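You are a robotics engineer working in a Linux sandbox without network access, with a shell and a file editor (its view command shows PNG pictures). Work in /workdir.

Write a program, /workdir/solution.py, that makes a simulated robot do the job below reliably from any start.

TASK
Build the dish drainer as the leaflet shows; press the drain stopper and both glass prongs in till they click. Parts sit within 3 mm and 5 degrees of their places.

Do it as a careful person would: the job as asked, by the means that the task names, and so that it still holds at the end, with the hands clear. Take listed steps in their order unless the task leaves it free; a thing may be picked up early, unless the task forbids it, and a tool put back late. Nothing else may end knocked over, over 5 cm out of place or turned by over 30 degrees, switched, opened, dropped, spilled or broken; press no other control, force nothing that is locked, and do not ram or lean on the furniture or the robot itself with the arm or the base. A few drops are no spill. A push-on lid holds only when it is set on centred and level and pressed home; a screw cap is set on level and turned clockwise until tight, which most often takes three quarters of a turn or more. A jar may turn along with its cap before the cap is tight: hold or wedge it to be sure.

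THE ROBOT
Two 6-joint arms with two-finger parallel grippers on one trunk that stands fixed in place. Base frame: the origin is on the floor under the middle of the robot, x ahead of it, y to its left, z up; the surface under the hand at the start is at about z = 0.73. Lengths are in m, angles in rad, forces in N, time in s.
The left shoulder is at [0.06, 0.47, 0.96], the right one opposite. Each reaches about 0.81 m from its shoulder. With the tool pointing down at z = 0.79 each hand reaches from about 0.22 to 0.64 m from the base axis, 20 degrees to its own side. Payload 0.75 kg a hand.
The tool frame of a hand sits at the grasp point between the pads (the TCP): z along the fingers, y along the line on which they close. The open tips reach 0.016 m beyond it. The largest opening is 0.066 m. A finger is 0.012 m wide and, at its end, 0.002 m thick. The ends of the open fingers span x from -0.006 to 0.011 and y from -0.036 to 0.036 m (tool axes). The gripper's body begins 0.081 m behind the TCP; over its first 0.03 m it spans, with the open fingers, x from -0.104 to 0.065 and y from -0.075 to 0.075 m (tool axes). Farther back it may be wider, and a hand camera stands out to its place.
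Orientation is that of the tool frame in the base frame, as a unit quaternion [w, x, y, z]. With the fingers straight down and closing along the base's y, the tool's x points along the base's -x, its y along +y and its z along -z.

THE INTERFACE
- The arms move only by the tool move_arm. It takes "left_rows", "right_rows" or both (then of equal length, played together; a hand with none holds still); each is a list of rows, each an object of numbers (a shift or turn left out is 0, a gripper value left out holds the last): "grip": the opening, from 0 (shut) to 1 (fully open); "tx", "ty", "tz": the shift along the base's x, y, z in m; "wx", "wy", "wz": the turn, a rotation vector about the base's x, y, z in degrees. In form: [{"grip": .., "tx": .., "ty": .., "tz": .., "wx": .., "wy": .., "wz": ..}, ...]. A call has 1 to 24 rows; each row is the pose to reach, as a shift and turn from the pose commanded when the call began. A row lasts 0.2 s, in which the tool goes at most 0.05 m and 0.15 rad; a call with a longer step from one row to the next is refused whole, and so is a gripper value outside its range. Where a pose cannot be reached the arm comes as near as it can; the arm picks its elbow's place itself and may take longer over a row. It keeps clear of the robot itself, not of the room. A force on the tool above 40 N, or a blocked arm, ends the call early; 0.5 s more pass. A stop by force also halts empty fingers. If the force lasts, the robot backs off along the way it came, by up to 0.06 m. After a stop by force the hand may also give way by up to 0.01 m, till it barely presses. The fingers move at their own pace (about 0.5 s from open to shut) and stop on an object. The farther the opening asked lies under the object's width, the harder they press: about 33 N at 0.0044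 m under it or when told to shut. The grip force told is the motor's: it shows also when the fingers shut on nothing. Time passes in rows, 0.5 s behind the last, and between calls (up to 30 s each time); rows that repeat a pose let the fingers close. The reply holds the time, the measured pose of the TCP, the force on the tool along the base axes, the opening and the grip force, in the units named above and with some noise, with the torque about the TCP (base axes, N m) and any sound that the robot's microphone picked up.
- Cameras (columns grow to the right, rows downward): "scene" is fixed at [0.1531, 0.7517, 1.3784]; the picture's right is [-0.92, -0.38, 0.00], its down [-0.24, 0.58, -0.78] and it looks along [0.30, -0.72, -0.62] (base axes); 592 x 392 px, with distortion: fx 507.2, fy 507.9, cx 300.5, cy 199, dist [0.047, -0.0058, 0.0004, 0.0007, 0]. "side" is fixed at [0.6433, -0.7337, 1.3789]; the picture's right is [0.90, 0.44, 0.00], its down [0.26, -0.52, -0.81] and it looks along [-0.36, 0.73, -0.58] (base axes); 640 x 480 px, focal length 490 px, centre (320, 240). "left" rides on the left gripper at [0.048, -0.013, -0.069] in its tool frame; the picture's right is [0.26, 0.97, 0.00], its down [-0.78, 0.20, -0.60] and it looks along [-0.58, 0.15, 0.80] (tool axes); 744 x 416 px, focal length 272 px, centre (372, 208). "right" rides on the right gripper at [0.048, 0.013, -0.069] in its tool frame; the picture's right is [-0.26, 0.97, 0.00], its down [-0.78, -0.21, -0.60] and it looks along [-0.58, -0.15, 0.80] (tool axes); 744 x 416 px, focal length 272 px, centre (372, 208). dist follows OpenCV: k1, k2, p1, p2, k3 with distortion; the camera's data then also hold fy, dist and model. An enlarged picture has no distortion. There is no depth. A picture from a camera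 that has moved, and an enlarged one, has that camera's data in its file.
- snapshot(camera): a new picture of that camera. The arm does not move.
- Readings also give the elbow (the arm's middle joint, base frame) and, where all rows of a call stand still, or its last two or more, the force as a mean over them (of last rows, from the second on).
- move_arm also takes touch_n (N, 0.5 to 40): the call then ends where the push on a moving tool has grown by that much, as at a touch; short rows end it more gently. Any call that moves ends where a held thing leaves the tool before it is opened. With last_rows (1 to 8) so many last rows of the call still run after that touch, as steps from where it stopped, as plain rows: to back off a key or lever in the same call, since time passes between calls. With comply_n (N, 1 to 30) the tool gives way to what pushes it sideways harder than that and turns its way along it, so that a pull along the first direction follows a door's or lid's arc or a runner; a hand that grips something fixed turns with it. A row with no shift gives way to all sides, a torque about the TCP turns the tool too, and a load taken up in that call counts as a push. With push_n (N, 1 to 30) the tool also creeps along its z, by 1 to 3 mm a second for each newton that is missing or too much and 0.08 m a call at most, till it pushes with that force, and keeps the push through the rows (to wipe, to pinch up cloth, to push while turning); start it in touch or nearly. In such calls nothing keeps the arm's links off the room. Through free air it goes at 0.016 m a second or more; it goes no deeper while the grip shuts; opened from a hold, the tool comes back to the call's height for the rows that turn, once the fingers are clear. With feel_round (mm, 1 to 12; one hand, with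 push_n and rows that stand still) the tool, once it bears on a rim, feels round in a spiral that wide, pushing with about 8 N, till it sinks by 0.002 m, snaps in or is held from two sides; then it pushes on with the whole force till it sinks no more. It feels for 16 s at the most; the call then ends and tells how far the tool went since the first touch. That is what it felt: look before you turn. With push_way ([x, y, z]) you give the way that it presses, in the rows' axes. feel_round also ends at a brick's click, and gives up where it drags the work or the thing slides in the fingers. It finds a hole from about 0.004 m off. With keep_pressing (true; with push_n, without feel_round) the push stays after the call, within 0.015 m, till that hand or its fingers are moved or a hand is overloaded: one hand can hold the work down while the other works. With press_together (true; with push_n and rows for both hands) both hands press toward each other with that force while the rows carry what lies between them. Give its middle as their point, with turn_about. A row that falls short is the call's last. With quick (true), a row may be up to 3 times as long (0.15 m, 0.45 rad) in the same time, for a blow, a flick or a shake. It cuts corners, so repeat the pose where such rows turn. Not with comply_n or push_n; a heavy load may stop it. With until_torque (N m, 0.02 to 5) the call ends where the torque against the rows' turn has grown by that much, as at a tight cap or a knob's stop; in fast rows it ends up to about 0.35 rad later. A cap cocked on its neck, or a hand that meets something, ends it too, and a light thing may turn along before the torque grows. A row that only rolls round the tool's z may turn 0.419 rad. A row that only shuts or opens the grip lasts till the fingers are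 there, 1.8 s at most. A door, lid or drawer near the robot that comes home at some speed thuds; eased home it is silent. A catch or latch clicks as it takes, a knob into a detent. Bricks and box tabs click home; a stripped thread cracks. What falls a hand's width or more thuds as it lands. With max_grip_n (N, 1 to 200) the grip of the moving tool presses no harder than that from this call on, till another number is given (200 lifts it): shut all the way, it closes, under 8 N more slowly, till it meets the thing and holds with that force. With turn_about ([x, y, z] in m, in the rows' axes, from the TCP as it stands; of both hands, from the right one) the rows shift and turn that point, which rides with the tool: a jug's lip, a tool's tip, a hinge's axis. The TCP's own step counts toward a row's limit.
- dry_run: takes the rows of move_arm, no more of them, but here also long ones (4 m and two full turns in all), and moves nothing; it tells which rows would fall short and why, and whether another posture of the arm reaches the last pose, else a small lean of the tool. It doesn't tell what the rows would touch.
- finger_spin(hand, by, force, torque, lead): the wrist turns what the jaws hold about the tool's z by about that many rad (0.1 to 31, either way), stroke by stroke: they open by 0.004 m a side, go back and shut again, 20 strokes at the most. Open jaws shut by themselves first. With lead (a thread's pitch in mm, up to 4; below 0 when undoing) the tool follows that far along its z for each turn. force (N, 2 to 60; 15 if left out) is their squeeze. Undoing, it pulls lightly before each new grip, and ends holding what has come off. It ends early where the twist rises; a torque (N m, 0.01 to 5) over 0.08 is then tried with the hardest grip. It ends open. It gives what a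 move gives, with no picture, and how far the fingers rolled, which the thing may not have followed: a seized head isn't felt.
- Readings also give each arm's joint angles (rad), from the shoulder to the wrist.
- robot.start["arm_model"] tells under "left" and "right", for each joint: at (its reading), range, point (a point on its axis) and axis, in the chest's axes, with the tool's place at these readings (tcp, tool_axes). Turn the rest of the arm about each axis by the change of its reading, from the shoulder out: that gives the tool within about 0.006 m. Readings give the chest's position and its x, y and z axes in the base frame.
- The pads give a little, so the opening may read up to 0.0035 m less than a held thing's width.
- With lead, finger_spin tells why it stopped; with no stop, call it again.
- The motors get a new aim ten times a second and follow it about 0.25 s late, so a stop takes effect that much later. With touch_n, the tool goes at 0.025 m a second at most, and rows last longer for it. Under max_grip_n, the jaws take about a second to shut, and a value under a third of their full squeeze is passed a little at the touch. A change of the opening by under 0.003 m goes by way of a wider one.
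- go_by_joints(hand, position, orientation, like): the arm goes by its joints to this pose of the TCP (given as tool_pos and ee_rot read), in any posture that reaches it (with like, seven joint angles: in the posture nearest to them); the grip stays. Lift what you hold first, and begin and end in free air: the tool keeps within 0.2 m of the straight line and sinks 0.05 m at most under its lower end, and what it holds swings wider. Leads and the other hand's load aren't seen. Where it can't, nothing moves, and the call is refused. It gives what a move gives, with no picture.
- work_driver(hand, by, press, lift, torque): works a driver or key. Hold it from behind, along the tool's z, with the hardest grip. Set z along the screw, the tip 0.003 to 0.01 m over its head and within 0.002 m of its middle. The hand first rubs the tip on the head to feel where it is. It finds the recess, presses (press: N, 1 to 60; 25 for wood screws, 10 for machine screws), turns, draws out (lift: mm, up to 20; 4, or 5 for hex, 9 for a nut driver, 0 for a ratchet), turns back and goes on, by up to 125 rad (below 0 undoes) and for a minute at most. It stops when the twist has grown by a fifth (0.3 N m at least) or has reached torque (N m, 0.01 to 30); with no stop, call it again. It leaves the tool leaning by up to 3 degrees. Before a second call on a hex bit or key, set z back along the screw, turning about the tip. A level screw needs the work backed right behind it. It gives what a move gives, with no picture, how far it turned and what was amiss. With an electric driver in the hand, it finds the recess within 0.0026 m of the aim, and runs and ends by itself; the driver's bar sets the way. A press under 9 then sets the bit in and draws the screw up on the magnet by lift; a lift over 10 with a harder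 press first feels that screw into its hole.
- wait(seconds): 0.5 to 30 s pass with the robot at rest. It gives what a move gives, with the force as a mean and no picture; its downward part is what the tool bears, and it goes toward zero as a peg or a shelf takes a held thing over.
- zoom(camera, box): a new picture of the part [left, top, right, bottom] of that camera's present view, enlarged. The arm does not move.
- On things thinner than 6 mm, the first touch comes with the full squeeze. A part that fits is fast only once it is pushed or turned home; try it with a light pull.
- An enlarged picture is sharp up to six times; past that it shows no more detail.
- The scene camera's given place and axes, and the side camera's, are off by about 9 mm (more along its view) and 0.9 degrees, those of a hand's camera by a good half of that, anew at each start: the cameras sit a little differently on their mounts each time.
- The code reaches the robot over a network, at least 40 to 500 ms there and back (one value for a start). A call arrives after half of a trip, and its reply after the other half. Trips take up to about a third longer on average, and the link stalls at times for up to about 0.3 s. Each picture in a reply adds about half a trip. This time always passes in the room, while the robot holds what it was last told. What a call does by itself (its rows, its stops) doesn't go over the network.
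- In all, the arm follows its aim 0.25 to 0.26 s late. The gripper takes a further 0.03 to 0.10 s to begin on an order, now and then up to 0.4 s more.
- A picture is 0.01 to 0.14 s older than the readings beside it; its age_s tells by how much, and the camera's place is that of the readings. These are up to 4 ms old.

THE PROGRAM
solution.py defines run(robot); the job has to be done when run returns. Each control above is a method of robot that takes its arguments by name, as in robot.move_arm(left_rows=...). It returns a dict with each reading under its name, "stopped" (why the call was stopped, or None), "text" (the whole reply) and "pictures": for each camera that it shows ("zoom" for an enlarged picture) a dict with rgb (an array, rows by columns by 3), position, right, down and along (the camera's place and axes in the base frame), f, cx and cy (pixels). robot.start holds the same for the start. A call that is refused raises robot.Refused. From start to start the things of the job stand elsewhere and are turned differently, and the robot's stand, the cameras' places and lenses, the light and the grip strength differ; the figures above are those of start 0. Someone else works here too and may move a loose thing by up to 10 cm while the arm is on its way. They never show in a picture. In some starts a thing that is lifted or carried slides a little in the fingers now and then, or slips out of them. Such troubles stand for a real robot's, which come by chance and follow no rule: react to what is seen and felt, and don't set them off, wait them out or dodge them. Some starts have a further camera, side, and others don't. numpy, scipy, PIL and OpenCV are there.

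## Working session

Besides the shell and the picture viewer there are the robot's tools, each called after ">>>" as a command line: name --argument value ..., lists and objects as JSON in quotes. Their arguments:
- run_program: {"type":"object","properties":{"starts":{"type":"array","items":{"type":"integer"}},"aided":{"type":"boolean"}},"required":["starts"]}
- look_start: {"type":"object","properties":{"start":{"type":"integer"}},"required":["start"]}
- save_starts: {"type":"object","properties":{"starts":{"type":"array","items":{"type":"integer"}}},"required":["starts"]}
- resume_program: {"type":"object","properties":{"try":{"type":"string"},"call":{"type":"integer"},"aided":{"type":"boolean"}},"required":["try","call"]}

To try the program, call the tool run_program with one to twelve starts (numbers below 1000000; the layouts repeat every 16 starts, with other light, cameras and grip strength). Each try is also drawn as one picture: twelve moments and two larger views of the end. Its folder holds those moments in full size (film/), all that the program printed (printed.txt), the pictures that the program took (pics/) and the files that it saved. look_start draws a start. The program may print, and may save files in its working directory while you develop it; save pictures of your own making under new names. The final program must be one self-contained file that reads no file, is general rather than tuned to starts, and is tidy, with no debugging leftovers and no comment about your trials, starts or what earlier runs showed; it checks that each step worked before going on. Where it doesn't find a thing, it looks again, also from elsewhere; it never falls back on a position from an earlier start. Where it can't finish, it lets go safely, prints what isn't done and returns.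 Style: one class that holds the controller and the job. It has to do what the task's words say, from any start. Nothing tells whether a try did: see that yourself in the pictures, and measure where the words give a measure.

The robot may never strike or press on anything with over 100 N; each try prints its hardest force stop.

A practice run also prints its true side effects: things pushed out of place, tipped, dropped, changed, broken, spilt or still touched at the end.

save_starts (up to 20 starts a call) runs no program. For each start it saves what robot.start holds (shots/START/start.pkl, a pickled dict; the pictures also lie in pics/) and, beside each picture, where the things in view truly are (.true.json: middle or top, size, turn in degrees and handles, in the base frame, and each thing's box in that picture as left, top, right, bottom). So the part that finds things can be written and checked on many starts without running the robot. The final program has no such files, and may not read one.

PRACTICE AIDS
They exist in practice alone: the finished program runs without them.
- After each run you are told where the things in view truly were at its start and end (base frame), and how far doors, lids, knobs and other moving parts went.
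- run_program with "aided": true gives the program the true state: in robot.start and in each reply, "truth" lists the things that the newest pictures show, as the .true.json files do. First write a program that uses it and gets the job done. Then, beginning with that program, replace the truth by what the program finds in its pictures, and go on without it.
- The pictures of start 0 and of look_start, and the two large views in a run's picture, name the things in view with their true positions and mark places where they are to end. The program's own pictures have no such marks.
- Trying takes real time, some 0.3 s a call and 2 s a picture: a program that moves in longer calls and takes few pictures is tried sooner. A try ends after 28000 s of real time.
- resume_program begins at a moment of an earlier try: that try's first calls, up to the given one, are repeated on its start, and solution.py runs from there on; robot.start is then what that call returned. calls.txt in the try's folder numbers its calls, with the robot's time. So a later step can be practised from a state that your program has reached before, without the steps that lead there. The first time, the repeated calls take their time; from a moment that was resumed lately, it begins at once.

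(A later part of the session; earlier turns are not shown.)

View /workdir/tmp/a.png

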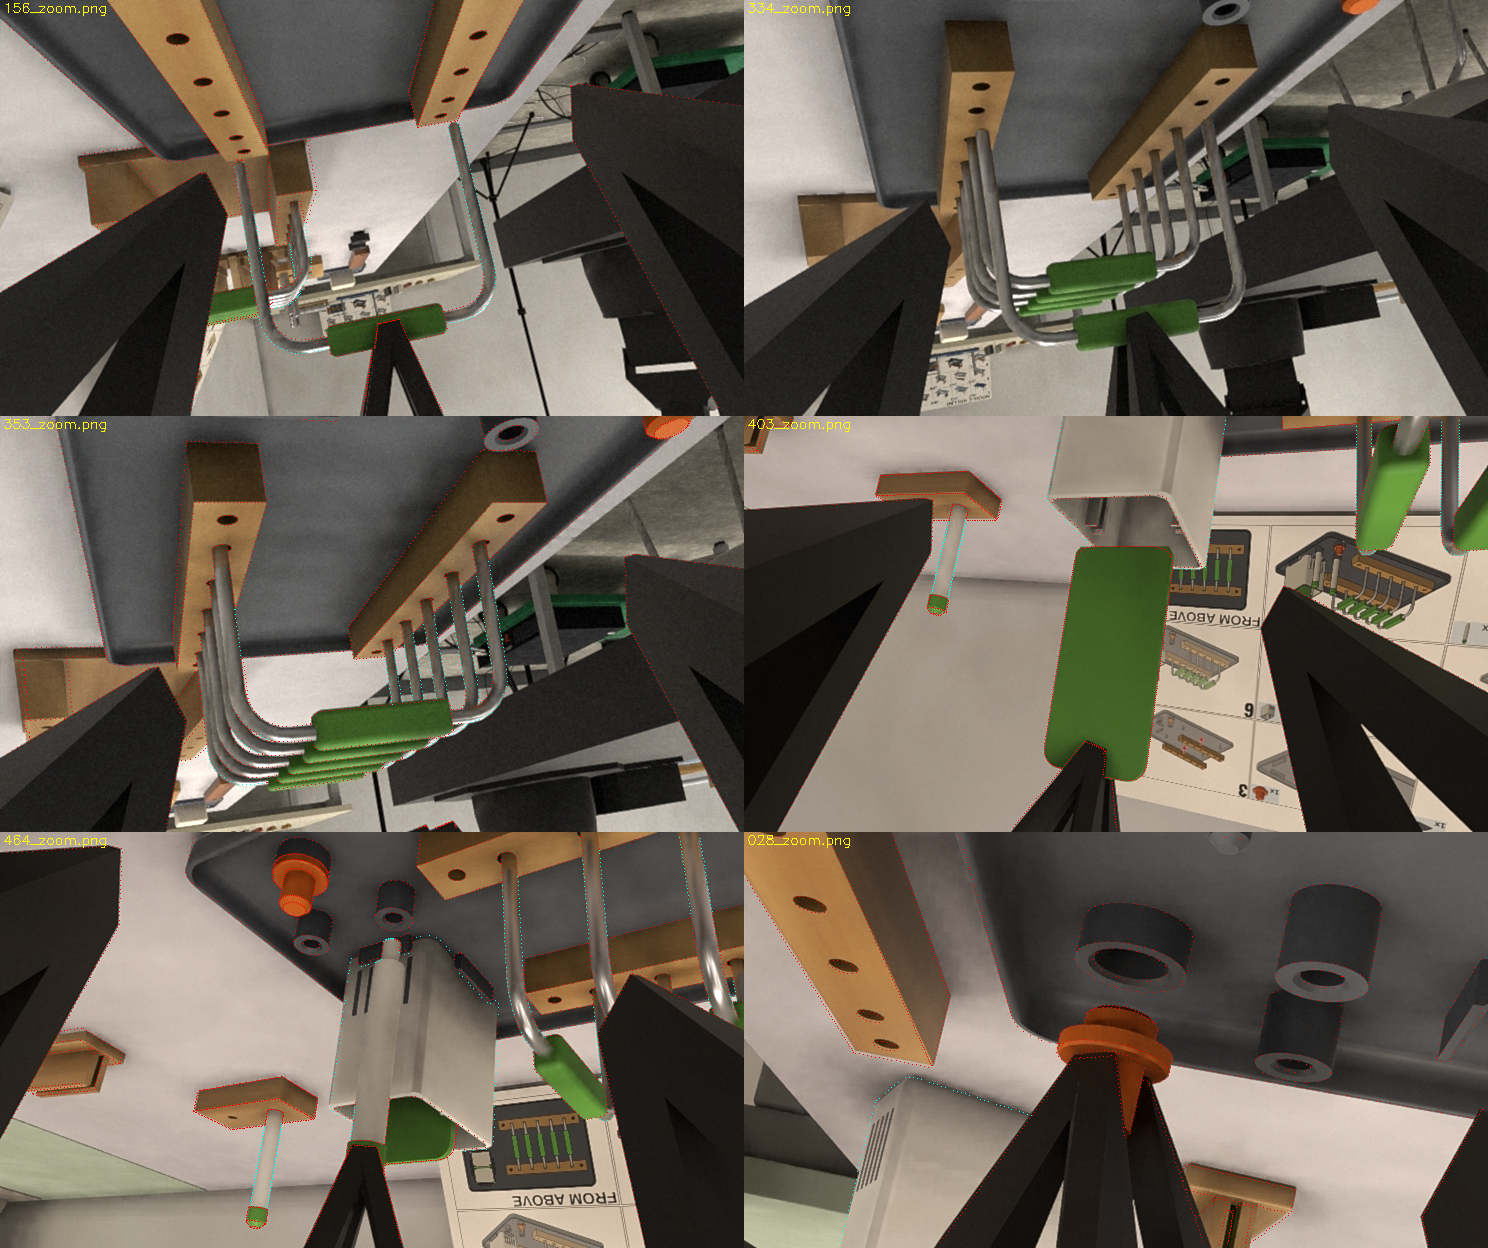

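```bash
cd /workdir && ls && wc -l src/*.py dev/*.py && cat mk.sh && cat src/a_geo.py
```

```text
dev
mk.sh
mont.py
pics
runs
shots
solution.py
src
start0
tmp
   349 src/a_geo.py
   152 src/b_vis.py
   314 src/c_est.py
   175 src/d_move.py
   132 src/e_plan.py
   282 src/f_job.py
    23 dev/e1.py
    41 dev/e2.py
    48 dev/e3.py
    17 dev/e4.py
    20 dev/e5.py
    13 dev/e6.py
    18 dev/e7.py
    16 dev/ed.py
    81 dev/kin.py
   113 dev/models.py
    53 dev/off.py
     8 dev/ov.py
    28 dev/t1.py
    15 dev/t10.py
    27 dev/t11.py
    17 dev/t12.py
    15 dev/t13.py
    13 dev/t2.py
    24 dev/t3.py
    37 dev/t4.py
    20 dev/t5.py
    27 dev/t6.py
    36 dev/t7.py
    25 dev/t8.py
    27 dev/t9.py
   140 dev/vis.py
    77 dev/wrap.py
  2383 total
#!/bin/sh
# mk.sh [final]
cd /workdir
python3 - "$1" <<'PY'
import glob,sys
parts=[open(f).read().strip('\n') for f in sorted(glob.glob('src/*.py'))]
out=parts[0]
for p in parts[1:]: out+=('\n\n' if p.startswith(' ') else '\n\n\n')+p
out+='\n'
if sys.argv[1]!='final': out+=open('dev/wrap.py').read()
open('solution.py','w').write(out); compile(out,'solution.py','exec')
PY
"""Builds the dish drainer: stopper, two rails, five hoops, cup, divider, two prongs.

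Every part has a small mesh model. The models' edges are fitted to the pictures of the hand
cameras, and one Kalman filter tracks the parts together with the errors of the arms and the
camera mounts. One hand carries a part while the other looks on from the side. The base is slid
over the table where a seat lies out of reach.
"""
from itertools import product
from types import SimpleNamespace as Record

import cv2
import numpy as np
from scipy.spatial.transform import Rotation

MM = 1e-3
DEG = np.pi / 180
TABLE = 0.73


# ---------------------------------------------------------------- rigid motions

def rot(vector):
    return cv2.Rodrigues(np.array(vector, float))[0]


def rotvec(R):
    return Rotation.from_matrix(R).as_rotvec()


def frame(p=(0, 0, 0), R=None):
    T = np.eye(4)
    T[:3, 3] = p
    if R is not None:
        T[:3, :3] = R
    return T


def flat(x=0.0, y=0.0, z=0.0, yaw=0.0):
    return frame((x, y, z), rot((0, 0, yaw)))


def inverse(T):
    return frame(-T[:3, :3].T @ T[:3, 3], T[:3, :3].T)


def carry(T, points):
    """Points (n, 3) under one pose or under a stack of poses."""
    return np.asarray(points) @ np.swapaxes(T[..., :3, :3], -1, -2) + T[..., None, :3, 3]


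def raised(T, height):
    T = T.copy()
    T[..., 2, 3] += height
    return T


def gap(A, B):
    """Shift and turn, in base axes, that take pose A to pose B."""
    return np.r_[B[:3, 3] - A[:3, 3], rotvec(B[:3, :3] @ A[:3, :3].T)]


def moved(T, step):
    return frame(T[:3, 3] + step[:3], rot(step[3:]) @ T[:3, :3])


def yaw_of(T):
    return np.arctan2(T[1, 0], T[0, 0])


def adjoint(T):
    """Takes a small motion in T's axes to the same motion about the base origin."""
    R = T[:3, :3]
    return np.block([[R, np.cross(T[:3, 3], R.T).T], [np.zeros((3, 3)), R]])


def norm(v):
    return np.linalg.norm(v, axis=-1)


def attitude(heading, tilt, lean=0.0):
    """Tool axes, from degrees: fingers down, tilted toward the heading, leant to the side."""
    return (rot((0, 0, heading * DEG)) @ rot((lean * DEG, 0, 0)) @ rot((0, -tilt * DEG, 0))
            @ np.diag([-1.0, 1, -1]))


# ---------------------------------------------------------------- the arm

UPPER_ARM = np.array([0.0595, 0, 0.3])
FOREARM = 0.3
HAND = 0.1998
OPENING = 0.066
PAD = np.array([3, 0, 9]) * MM
REACH = 0.6
# How far each joint trails its command through friction, and how far it yields to a torque of 1 N m.
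FRICTION_PLAY = np.array([1.8, 20, 5, 2, 3, 2.5]) * 1e-3
SOFTNESS = 1 / np.array([45, 130, 130, 45, 37, 10])
TABLE_BOX = flat(0.6, 0, TABLE - 0.5), np.array([2, 2, 0.5])
TRUNK_BOX = flat(0, 0, 0.6), np.array([0.18, 0.7, 0.225])


def forward(shoulder, q):
    """Tool pose, joint axes and joint places; every roll counts about its link's +z."""
    links = ((0, 0, 0), UPPER_ARM, (0, 0, FOREARM), (0, 0, 0), (0, 0, 0), (0, 0, HAND))
    R, p, axes, places = np.eye(3), shoulder, [], []
    for angle, axis, link in zip(q, np.eye(3)[[2, 1, 1, 2, 1, 2]], links):
        axes.append(R @ axis)
        places.append(p)
        R = R @ rot(axis * angle)
        p = p + R @ link
    return frame(p, R), np.array(axes), np.array(places)


def wrist_of(T):
    return T[..., :3, 3] - HAND * T[..., :3, 2]


def joints_for(shoulder, T):
    """Elbow-up joint angles for one tool pose or a stack of them."""
    w = wrist_of(T) - shoulder
    upper, crook = norm(UPPER_ARM), np.arctan2(UPPER_ARM[0], UPPER_ARM[2])
    bend = np.arccos(np.clip((norm(w) ** 2 - upper ** 2 - FOREARM ** 2) / (2 * upper * FOREARM), -1, 1))
    waist = np.arctan2(w[..., 1], w[..., 0])
    lift = (np.arctan2(norm(w[..., :2]), w[..., 2])
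            - np.arctan2(FOREARM * np.sin(bend), upper + FOREARM * np.cos(bend)))
    forearm = Rotation.from_euler('ZY', np.stack([waist, lift + bend], -1)).as_matrix()
    R = np.swapaxes(forearm, -1, -2) @ T[..., :3, :3]
    return np.stack([waist, lift - crook, bend + crook, np.arctan2(R[..., 1, 2], R[..., 0, 2]),
                     np.arccos(np.clip(R[..., 2, 2], -1, 1)), np.arctan2(R[..., 2, 1], -R[..., 2, 0])], -1)


def jacobian(shoulder, q, point):
    _, axes, places = forward(shoulder, q)
    return np.c_[np.cross(axes, point - places), axes].T


def strain(shoulder, T):
    """A cost for tool poses that passes 1 near the ends of the arm's reach and of its joints' ranges."""
    q = np.abs(joints_for(shoulder, T))
    span = norm(wrist_of(T) - shoulder)
    excess = [(span - 0.55) / 0.035, (0.26 - span) / 0.06, (q[..., 3] - 1.2) / 0.8, (0.75 - q[..., 4]) / 0.35,
              (q[..., 4] - 1.85) / 0.22, (q[..., 5] - 2.0) / 0.7]
    return sum(np.maximum(e, 0) ** 4 for e in excess) + 0.05 * q[..., 5]


def hand_balls(opening, side):
    """Balls (x, y, z, radius) in tool axes that cover the fingers, the gripper and its cameras."""
    half = opening / MM / 2
    finger = [(0, 1, 14.5, 1.5), (7, 1, 14.5, 1.5), (-2, 4, 5, 3), (8, 4, 5, 3), (-5, 8, -8, 6), (8, 8, -8, 6),
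              (-9, 12, -25, 9), (8, 12, -25, 9), (-13, 16, -47, 12), (16, 16, -47, 12), (-10, 18, -70, 13),
              (8, 18, -70, 13)]
    balls = [(x, s * (half + y), z, r) for x, y, z, r in finger for s in (-1, 1)]
    balls += [(x, y, -98, 19) for x in (-12, 12) for y in (-58, -29, 0, 29, 58)]
    balls += [(52, -15 * side, -73, 17), (-84, 0, -114, 35), (-45, 0, -130, 24)]
    balls += [(0, 0, z, 36) for z in (-140, -170, -200)]
    return np.array(balls) * MM


def box_distance(points, box):
    T, half = box
    d = np.abs((points - T[:3, 3]) @ T[:3, :3]) - half
    return norm(np.maximum(d, 0)) + np.minimum(d.max(-1), 0)


# ---------------------------------------------------------------- part models, in mm

# Red, green, blue, and whether the brightness depends too much on the light to be relied on.
PAINT = dict(table=(175, 175, 180, 0), tray=(92, 100, 112, 0), floor=(76, 83, 93, 0), hole=(22, 20, 20, 0),
             wood=(165, 130, 85, 0), green=(90, 155, 62, 0), orange=(200, 100, 42, 0), white=(205, 207, 202, 1),
             rim=(205, 207, 202, 1), inner=(120, 122, 117, 0), steel=(170, 170, 170, 1), finger=(0, 0, 0, 0))


def skin(rings, paints, at=(0, 0, 0)):
    """Triangles between successive rings. A paint marked '~' gives no edges worth fitting."""
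    count, n = rings.shape[:2]
    i, j = np.meshgrid(np.arange(count - 1), np.arange(n), indexing='ij')
    a, b = i * n + j, i * n + (j + 1) % n
    faces = np.stack([a, b, b + n, a, b + n, a + n], -1).reshape(-1, 3)
    paints = [paints] * (count - 1) if isinstance(paints, str) else paints
    return rings.reshape(-1, 3) + at, faces, np.repeat(paints, 2 * n)


def lathe(profile, paints, at=(0, 0, 0), half=None, n=6):
    """Sweeps a profile of (radius, z) round an axis or a rectangle; a radius of None closes it."""
    if half is None:
        angle = np.arange(4 * n) * np.pi / 2 / n
        core, out = 0, np.c_[np.cos(angle), np.sin(angle)]
    else:
        corners = np.array([[1, 1], [-1, 1], [-1, -1], [1, -1]])
        angle = (np.arange(4)[:, None] + np.linspace(0, 1, n + 1)).ravel() * np.pi / 2
        core, out = np.repeat(corners * half, n + 1, 0), np.c_[np.cos(angle), np.sin(angle)] if n else corners
    rings = [np.c_[0 * out if r is None else core + r * out, np.full(len(out), z)] for r, z in profile]
    return skin(np.array(rings, float), paints, at)


def block(half_x, half_y, bottom, top, paints, at=(0, 0, 0)):
    return lathe([(None, bottom), (0, bottom), (0, top), (None, top)], paints, at, (half_x, half_y), 0)


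def turned(piece, vector, at):
    return piece[0] @ rot(vector).T + at, piece[1], piece[2]


def slab(half_x, half_y, half_z, corner, edge, height):
    """A green block with rounded corners in its x-z outline and rounded edges at its y faces."""
    end = [(corner - edge * (1 - np.cos(a)), half_y - edge * (1 - np.sin(a))) for a in np.radians([0, 30, 60, 88])]
    end.append((None, half_y))
    piece = lathe([(r, -z) for r, z in end[::-1]] + end, 'green', half=(half_x - corner, half_z - corner), n=3)
    return turned(piece, (np.pi / 2, 0, 0), (0, 0, height))


def bead(outer, inner, top, r):
    """Profile of a wall's rounded top."""
    angles = np.radians([0, 30, 60, 90])
    return ([(outer - r + r * np.cos(a), top - r + r * np.sin(a)) for a in angles]
            + [(inner + r - r * np.sin(a), top - r + r * np.cos(a)) for a in angles])


def mesh(pieces):
    starts = np.cumsum([0] + [len(p[0]) for p in pieces])
    V = np.vstack([p[0] for p in pieces]) * MM
    F = np.vstack([p[1] + s for p, s in zip(pieces, starts)])
    N = np.cross(V[F[:, 1]] - V[F[:, 0]], V[F[:, 2]] - V[F[:, 0]])
    real = norm(N) > 1e-12
    F, N, marked = F[real], N[real] / norm(N[real])[:, None], np.concatenate([p[2] for p in pieces])[real]
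    paint = np.char.lstrip(marked, '~')
    sides = {}
    for face, corners in enumerate(F.tolist()):
        for a, b in zip(corners, corners[1:] + corners[:1]):
            sides.setdefault((min(a, b), max(a, b)), []).append(face)
    edges, pairs = map(np.array, zip(*[(e, f) for e, f in sides.items() if len(f) == 2]))
    fold = (N[pairs[:, 0]] * N[pairs[:, 1]]).sum(1)
    colour = np.array([PAINT[p] for p in paint], float)
    sharp = (fold < 0.78) | (colour[pairs[:, 0]] != colour[pairs[:, 1]]).any(1)
    keep = (sharp | (fold < 0.9999)) & (paint == marked)[pairs].all(1)
    return Record(V=V, F=F, N=N, paint=paint, colour=colour,
                  edges=edges[keep], pairs=pairs[keep], sharp=sharp[keep],
                  middle=(V.max(0) + V.min(0)) / 2, half=(V.max(0) - V.min(0)) / 2,
                  corners=np.array(list(product(*zip(V.min(0), V.max(0))))))


DRAIN = (110, -74)
RAILS = [(-46, -55), (-46, 55)]
CUP = (113, 44)
SOCKETS = [(85, -34), (135, -34)]
HOOP_HOLES = [-64, -32, 0, 32, 64]


def base_mesh():
    pieces = [lathe([(None, 0), (11, 0)] + bead(11, 8, 20, 1.3) + [(8, 8), (None, 8)],
                    ['~tray'] + ['tray'] * 4 + ['~tray'] * 5 + ['~floor'], half=(148.5, 93.5), n=4)]
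    for (x, y), end in product(RAILS, (-86, 86)):
        pieces.append(lathe([(None, 8), (3, 8), (3, 20.5), (1.5, 22), (None, 22)], 'tray', (x + end, y, 0), n=4))
    for place, outer, inner, top in [(s, 8.9, 4.2, 24) for s in SOCKETS] + [(DRAIN, 12.45, 8.3, 17)]:
        profile = [(None, 8), (outer, 8), (outer, top), (inner + 1, top), (inner, top - 0.7), (inner, 8.1), (None, 8.1)]
        pieces.append(lathe(profile, ['tray'] * 4 + ['hole', '~hole'], (*place, 0)))
    for quarter in range(4):
        d, length = ((28.8, 20), (42.8, 16))[quarter % 2]
        cut = [(d, 8), (d + 4, 8), (d + 4, 18.5), (d + 1.6, 18.5), (d, 16.3)]
        core = [np.mean(cut, 0)] * 5
        rings = [[(x, y, z) for x, z in c] for c, y in ((core, length), (cut, length), (cut, -length), (core, -length))]
        pieces.append(turned(skin(np.array(rings), 'tray'), (0, 0, quarter * np.pi / 2), (*CUP, 0)))
    return mesh(pieces)


def rail_mesh():
    holes = [lathe([(3.61, 22.02), (3.6, 22.02), (None, 22.02)], ['wood', 'hole'], (x, 0, 0), n=4)
             for x in [-86, 86] + HOOP_HOLES]
    return mesh([block(98, 12, 0, 22, 'wood')] + holes)


def hoop_mesh():
    leg = [(55, 0, 0, 0), (55, 0, 0, 1.8), (55, 1.5, 0, 3), (55, 40, 0, 3)]
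    leg += [(37 + 18 * np.cos(a), 77 + 18 * np.sin(a), a, 3) for a in np.linspace(0, np.pi / 2, 6)]
    wire = leg + [(-y, z, np.pi - a, r) for y, z, a, r in leg[::-1]]
    u = np.arange(12) * np.pi / 6
    rings = [np.c_[r * np.cos(u), y + r * np.sin(u) * np.cos(a), z + r * np.sin(u) * np.sin(a)] for y, z, a, r in wire]
    return mesh([skin(np.array(rings), 'steel'), slab(6, 28, 7, 2.5, 2.5, 95)])


def cup_mesh():
    pieces = [lathe([(None, 0), (6, 0)] + bead(6, 3.5, 90, 0.8) + [(3.5, 3), (None, 3)],
                    ['white'] * 2 + ['rim'] * 6 + ['inner', 'inner', '~inner'], half=(22, 36), n=4)]
    pieces += [block(3, 1.5, 3, 85, ['~inner', 'inner', 'white'], (x, y, 0)) for x in (-22.5, 22.5) for y in (-4, 4)]
    return mesh(pieces)


def prong_mesh():
    profile = [(None, 0), (3, 0), (4, 1), (4, 14), (7, 14), (7, 99), (8, 99), (8, 110), (4, 114), (None, 114)]
    return mesh([lathe(profile, ['white'] * 5 + ['green'] * 4)])


def stopper_mesh():
    profile = [(None, 0), (7, 0), (8, 1), (8, 7), (12.5, 7), (12.5, 10.2), (7, 10.2), (7, 25), (5, 27), (None, 27)]
    return mesh([lathe(profile, 'orange')])


def finger_mesh(opening):
    # Sections along a finger: z, front edge, back edge, thickness. The fingers toe in by 6 degrees.
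    cuts = [(16, 8.6, -1.5, 1.25), (-11.8, 14.1, -11.4, 10.8), (-29.8, 17.75, -17.95, 16.7), (-40.8, 20.1, -22, 19.6),
            (-45.8, 27.3, -23.9, 18.6), (-51.8, 27.5, -26, 19), (-58.8, 25, -26, 19), (-80, 20, -22, 19)]
    rings = []
    for z, front, back, thick in cuts:
        y = opening / MM / 2 + 0.1025 * max(14.2 - z, 0)
        rings.append([(front, y, z), (back, y, z), (back, y + thick, z), (front, y + thick, z)])
    rings = np.array([[np.mean(rings[0], 0)] * 4] + rings + [[np.mean(rings[-1], 0)] * 4])
    paints = ['finger'] * 5 + ['~finger'] * 4
    return mesh([skin(rings, paints), skin(rings[:, ::-1] * [1, -1, 1], paints)])


def all_meshes():
    bars = [block(98, 12, 6, 44, 'wood', (0, y, 0)) for y in (-55, 55)]
    cheeks = [block(32, 2.5, 10, 40, 'wood', (0, y, 0)) for y in (-5, 5)]
    return {'base': base_mesh(), 'stopper': stopper_mesh(), 'rail': rail_mesh(), 'hoop': hoop_mesh(),
            'cup': cup_mesh(), 'divider': mesh([slab(24.5, 2, 52.5, 8, 0.8, 52.5)]), 'prong': prong_mesh(),
            'hoop holder': mesh([block(100, 70, 0, 6, 'wood')] + bars),
            'divider rack': mesh([block(35, 22, 0, 10, 'wood')] + cheeks),
            'prong holder': mesh([block(50, 25, 0, 20, 'wood')])}


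# What each holder carries, and where.
STOCK = {'hoop holder': [('hoop', (38 * k, 0, 8)) for k in range(-2, 3)],
         'divider rack': [('divider', (0, 0, 10))],
         'prong holder': [('prong', (x, 0, 6)) for x in (-26, 26)]}



# Ways to hold each part: height of the pads, width between them, opening on approach (all mm),
# the first heading and the step between equivalent ones, the largest tilt (degrees).
HOLDS = {'stopper': [(20, 14, 36, 0, 30, 40)],
         'rail': [(14, 24, 40, 0, 180, 35)],
         'hoop': [(97, 12, 24, 90, 180, 50)],
         'cup': [(78, 56, 66, 90, 180, 35)],
         'divider': [(99, 4, 24, 0, 180, 45), (96, 49, 64, 90, 180, 20)],
         'prong': [(104.5, 16, 34, 0, 30, 45)]}

# The leaflet's order: part, its place on the base (the divider's in the cup), depth of its fit (mm).
STEPS = ([('stopper', (*DRAIN, 10), 7)] + [('rail', (*p, 8), 14) for p in RAILS]
         + [('hoop', (RAILS[0][0] + x, 0, 8), 22) for x in HOOP_HOLES]
         + [('cup', (*CUP, 8), 10.5), ('divider', (0, 0, 3), 84)] + [('prong', (*p, 10), 14) for p in SOCKETS])
CLICKING = ('stopper', 'prong')

# Rounds of places to look over the table from: x, y to the hand's own side, heading, tilt.
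LOOKOUTS = [[(0.32, 0.2, 10, -20), (0.38, 0.26, 10, -10), (0.44, 0.2, 10, 0)],
            [(0.52, 0.3, -20, 0), (0.5, 0.42, 30, -5), (0.33, 0.38, -20, -20)]]


def new_seat(kind, place, depth):
    lift = 0.1 if kind == 'hoop' else depth * MM + 0.03
    return Record(kind=kind, rel=frame(np.array(place) * MM), depth=depth * MM, lift=lift, part=None)
```

```bash
cd /workdir && cat src/b_vis.py
```

```text
# ---------------------------------------------------------------- pictures

def camera_pose(picture):
    u, _, v = np.linalg.svd(np.array([picture['right'], picture['down'], picture['along']]).T)
    return frame(picture['position'], u @ v)


def project(view, X):
    return view.centre + view.f * X[..., :2] / np.maximum(X[..., 2:], 1e-4)


def outside(V, low, high):
    """One bit for each side of a viewing pyramid that a point lies beyond."""
    return np.c_[V[:, :2] < low * V[:, 2:], V[:, :2] > high * V[:, 2:]] @ [1, 2, 4, 8]


def facing(view, scene, up, uv):
    """The scene's faces that turn toward the camera near the pixels uv, with their expected colours."""
    low, high = (uv.min(0) - 8 - view.centre) / view.f, (uv.max(0) + 8 - view.centre) / view.f
    corners, colours = [np.zeros((0, 3, 3))], []
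    for model, M in scene:
        if np.bitwise_and.reduce(outside(carry(M, model.corners), low, high)):
            continue
        V, N = carry(M, model.V), model.N @ M[:3, :3].T
        keep = ((N * V[model.F[:, 0]]).sum(1) < 0) & (np.bitwise_and.reduce(outside(V, low, high)[model.F], 1) == 0)
        colour = model.colour[keep]
        colour[:, :3] *= 0.62 + 0.38 * np.maximum(N[keep] @ up, -0.3)[:, None]
        corners.append(V[model.F[keep]])
        colours.append(colour)
    tri = np.concatenate(corners)
    planes = np.cross(tri, np.roll(tri, -1, 1))
    pixels, behind = project(view, tri), (tri[:, :, 2] < MM).any(1)[:, None]
    return Record(planes=planes, volume=(planes[:, 0] * tri[:, 2]).sum(1), colour=np.vstack(colours + [PAINT['table']]),
                  low=np.where(behind, -1e4, pixels.min(1)).T.astype('f4', order='C'),
                  high=np.where(behind, 1e4, pixels.max(1)).T.astype('f4', order='C'))


def cast(view, faces, uv):
    """Expected colour and depth at the pixels uv."""
    u, v = uv.T.astype('f4')[:, :, None]
    i, j = np.nonzero((u >= faces.low[0]) & (u <= faces.high[0]) & (v >= faces.low[1]) & (v <= faces.high[1]))
    rays = np.c_[(uv - view.centre) / view.f, np.ones(len(uv))]
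    sides = np.einsum('ikj,ij->ik', faces.planes[j], rays[i])
    hit = (sides <= 0).all(1)
    i, j = i[hit], j[hit]
    z = faces.volume[j] / np.minimum(sides[hit].sum(1), -1e-18)
    order = np.argsort(-z)
    face, depth = np.full(len(uv), -1), np.full(len(uv), 9.0)
    face[i[order]], depth[i[order]] = j[order], z[order]
    return faces.colour[face], depth


def contour(view, model, M, scene, up, aside=1.5, most=450):
    """Visible edge points of a model at pose M in camera axes, or None where too few show."""
    V = carry(M, model.V)
    front = (((model.N @ M[:3, :3].T) * V[model.F[:, 0]]).sum(1) < 0)[model.pairs]
    code = outside(V, -view.centre / view.f, (view.size - view.centre) / view.f)[model.edges]
    edges = model.edges[((front[:, 0] != front[:, 1]) | (model.sharp & front[:, 0])) & (code[:, 0] & code[:, 1] == 0)]
    A, D = V[edges[:, 0]], V[edges[:, 1]] - V[edges[:, 0]]
    length = np.r_[0, np.cumsum(view.f * norm(np.cross(D, A)) / norm(A + D / 2) ** 2)]
    s = np.arange(1, length[-1], np.clip(length[-1] / 300, 1.5, 4))
    k = np.searchsorted(length, s) - 1
    X, D = A[k] + ((s - length[k]) / np.diff(length)[k])[:, None] * D[k], D[k]
    uv = project(view, X)
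    keep = np.flatnonzero((X[:, 2] > 0.01) & (uv > 3).all(1) & (uv < view.size - 4).all(1))
    if len(keep) < 12:
        return None
    keep = keep[np.linspace(0, len(keep) - 1, min(most, len(keep))).astype(int)]
    faces = facing(view, scene, up, uv[keep])
    keep = keep[cast(view, faces, uv[keep])[1] > X[keep, 2] - 0.6 * MM]
    X, uv, normal = X[keep], uv[keep], np.cross(X[keep], D[keep])[:, :2]
    normal /= norm(normal)[:, None]
    a, b = cast(view, faces, uv + aside * normal)[0], cast(view, faces, uv - aside * normal)[0]
    contrast = np.log((a[:, :3] + 10) / (b[:, :3] + 10))
    light = contrast.mean(1, keepdims=True)
    either = (a[:, 3] != b[:, 3]) & (np.abs(light[:, 0]) < 0.5) & (norm(contrast - light) < 0.2)
    keep = either | (norm(contrast) > 0.12)
    if keep.sum() < 12:
        return None
    tint = np.where(either[:, None], 1.0, light + 4 * (contrast - light))[keep]
    X, normal = X[keep], normal[keep]
    slope = np.c_[normal, -(normal * X[:, :2]).sum(1) / X[:, 2]] * (view.f / X[:, 2:]) @ M[:3, :3]
    return Record(uv=uv[keep], normal=normal, tint=tint / norm(tint)[:, None], either=either[keep], depth=X[:, 2],
                  J=np.c_[slope, np.cross(carry(inverse(M), X), slope)])


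def edges_across(view, points, reach):
    """Offsets and merits of the strongest edges of the expected colouring across each contour point."""
    pitch = max(1.0, reach / 18)
    image = view.image if pitch < 1.3 else cv2.GaussianBlur(view.image, (0, 0), 0.45 * pitch)
    s = np.arange(-int(reach / pitch) - 3, int(reach / pitch) + 4) * pitch
    line = points.uv[:, None] + s[:, None] * points.normal[:, None]
    along = (points.normal[:, ::-1] * [pitch, -pitch])[:, None]
    P = np.mean([cv2.remap(image, (line + k * along).astype('f4'), None, cv2.INTER_LINEAR,
                           borderMode=cv2.BORDER_REPLICATE) for k in (-1.5, 0, 1.5)], 0)
    G = P[:, 3:-1] - P[:, 1:-3] + 0.4 * (P[:, 4:] - P[:, :-4])
    R = (G / ((P[:, 4:] + P[:, :-4]) / 2 + 10) * points.tint[:, None]).sum(2)
    R[points.either] = np.abs(R[points.either])
    tops = np.where((R[:, 1:-1] >= R[:, :-2]) & (R[:, 1:-1] > R[:, 2:]), R[:, 1:-1], 0)
    i, j = np.arange(len(R))[:, None], np.argsort(-tops, 1)[:, :4]
    before, peak, after = ((G[i, j + k] * G[i, j + 1]).sum(2) for k in range(3))
    fine = np.clip(0.5 * (after - before) / np.maximum(2 * peak - before - after, 1e-3), -1, 1)
    height = np.maximum(tops[i, j], 0)
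    merit = height ** 2 / (height ** 2 + 0.13 ** 2) * np.sqrt(height / (height[:, :1] + 1e-6))
    return s[j + 3] + fine * pitch, merit


def match(offsets, merit, expected, width):
    """For each contour point, the edge offset near the expected one and the trust in it."""
    share = merit * np.exp(-0.5 * ((offsets - expected[:, None]) / width[:, None]) ** 2)
    total = share.sum(1) + 1e-9
    return (share * offsets).sum(1) / total, (share * merit).sum(1) / (total + 0.1)


# The paints that show in each layer of colour_layers.
LAYERS = [['wood'], ['green'], ['orange'], ['tray', 'floor', 'inner'], ['rim']]
CELL = 0.004
GRID = np.stack(np.meshgrid(np.arange(0.12, 0.85, CELL), np.arange(-0.68, 0.68, CELL), indexing='ij'), -1)


def colour_layers(view, hidden):
    """How far each pixel is wooden, green, orange, dark, or on a thin bright line, and if it shows."""
    L = np.log(cv2.GaussianBlur(view.image, (0, 0), 0.8) + 6)
    shown = L[~hidden][::7]
    grey = shown[np.ptp(shown, axis=1) < 0.4]
    grey = grey if len(grey) > 100 else shown
    L = L - np.median(grey[grey.mean(1) >= np.percentile(grey.mean(1), 60)], 0)
    red, yellow = L[..., 0] - L[..., 1], L[..., 1] - L[..., 2]
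    ridge = cv2.morphologyEx(L.mean(2), cv2.MORPH_TOPHAT, np.ones((7, 7)))

    def above(value, low, high):
        return np.clip((value - low) / (high - low), 0, 1)

    layers = [above(yellow, 0.15, 0.28) * above(red, 0.03, 0.12) * above(-red, -0.52, -0.42),
              above(yellow, 0.2, 0.4) * above(-red, 0.15, 0.3),
              above(yellow, 0.2, 0.4) * above(red, 0.42, 0.55),
              above(-L.mean(2), 0.1, 0.6) * above(-yellow, -0.3, -0.18),
              cv2.dilate(above(ridge, 0.06, 0.2) * above(L.mean(2), -0.4, -0.2), np.ones((3, 3))), np.ones_like(red)]
    return (np.stack(layers, -1) * ~hidden[..., None]).astype('f4')


def footprint_score(layer, triangles):
    """At each cell, how well a layer fills the triangles' outline and leaves a band round it empty."""
    reach = int(np.abs(triangles).max() / CELL) + 6
    inside = np.zeros((2 * reach + 1,) * 2, np.uint8)
    for corners in np.round((triangles[..., ::-1] / CELL + reach) * 16).astype(np.int32):
        cv2.fillConvexPoly(inside, corners, 1, shift=4)
    band = cv2.dilate(inside, np.ones((9, 9))) - cv2.dilate(inside, np.ones((3, 3)))
    kernel = (inside / inside.sum() - band / band.sum()).astype('f4')
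    return cv2.filter2D(layer, -1, kernel, borderType=cv2.BORDER_CONSTANT)
```

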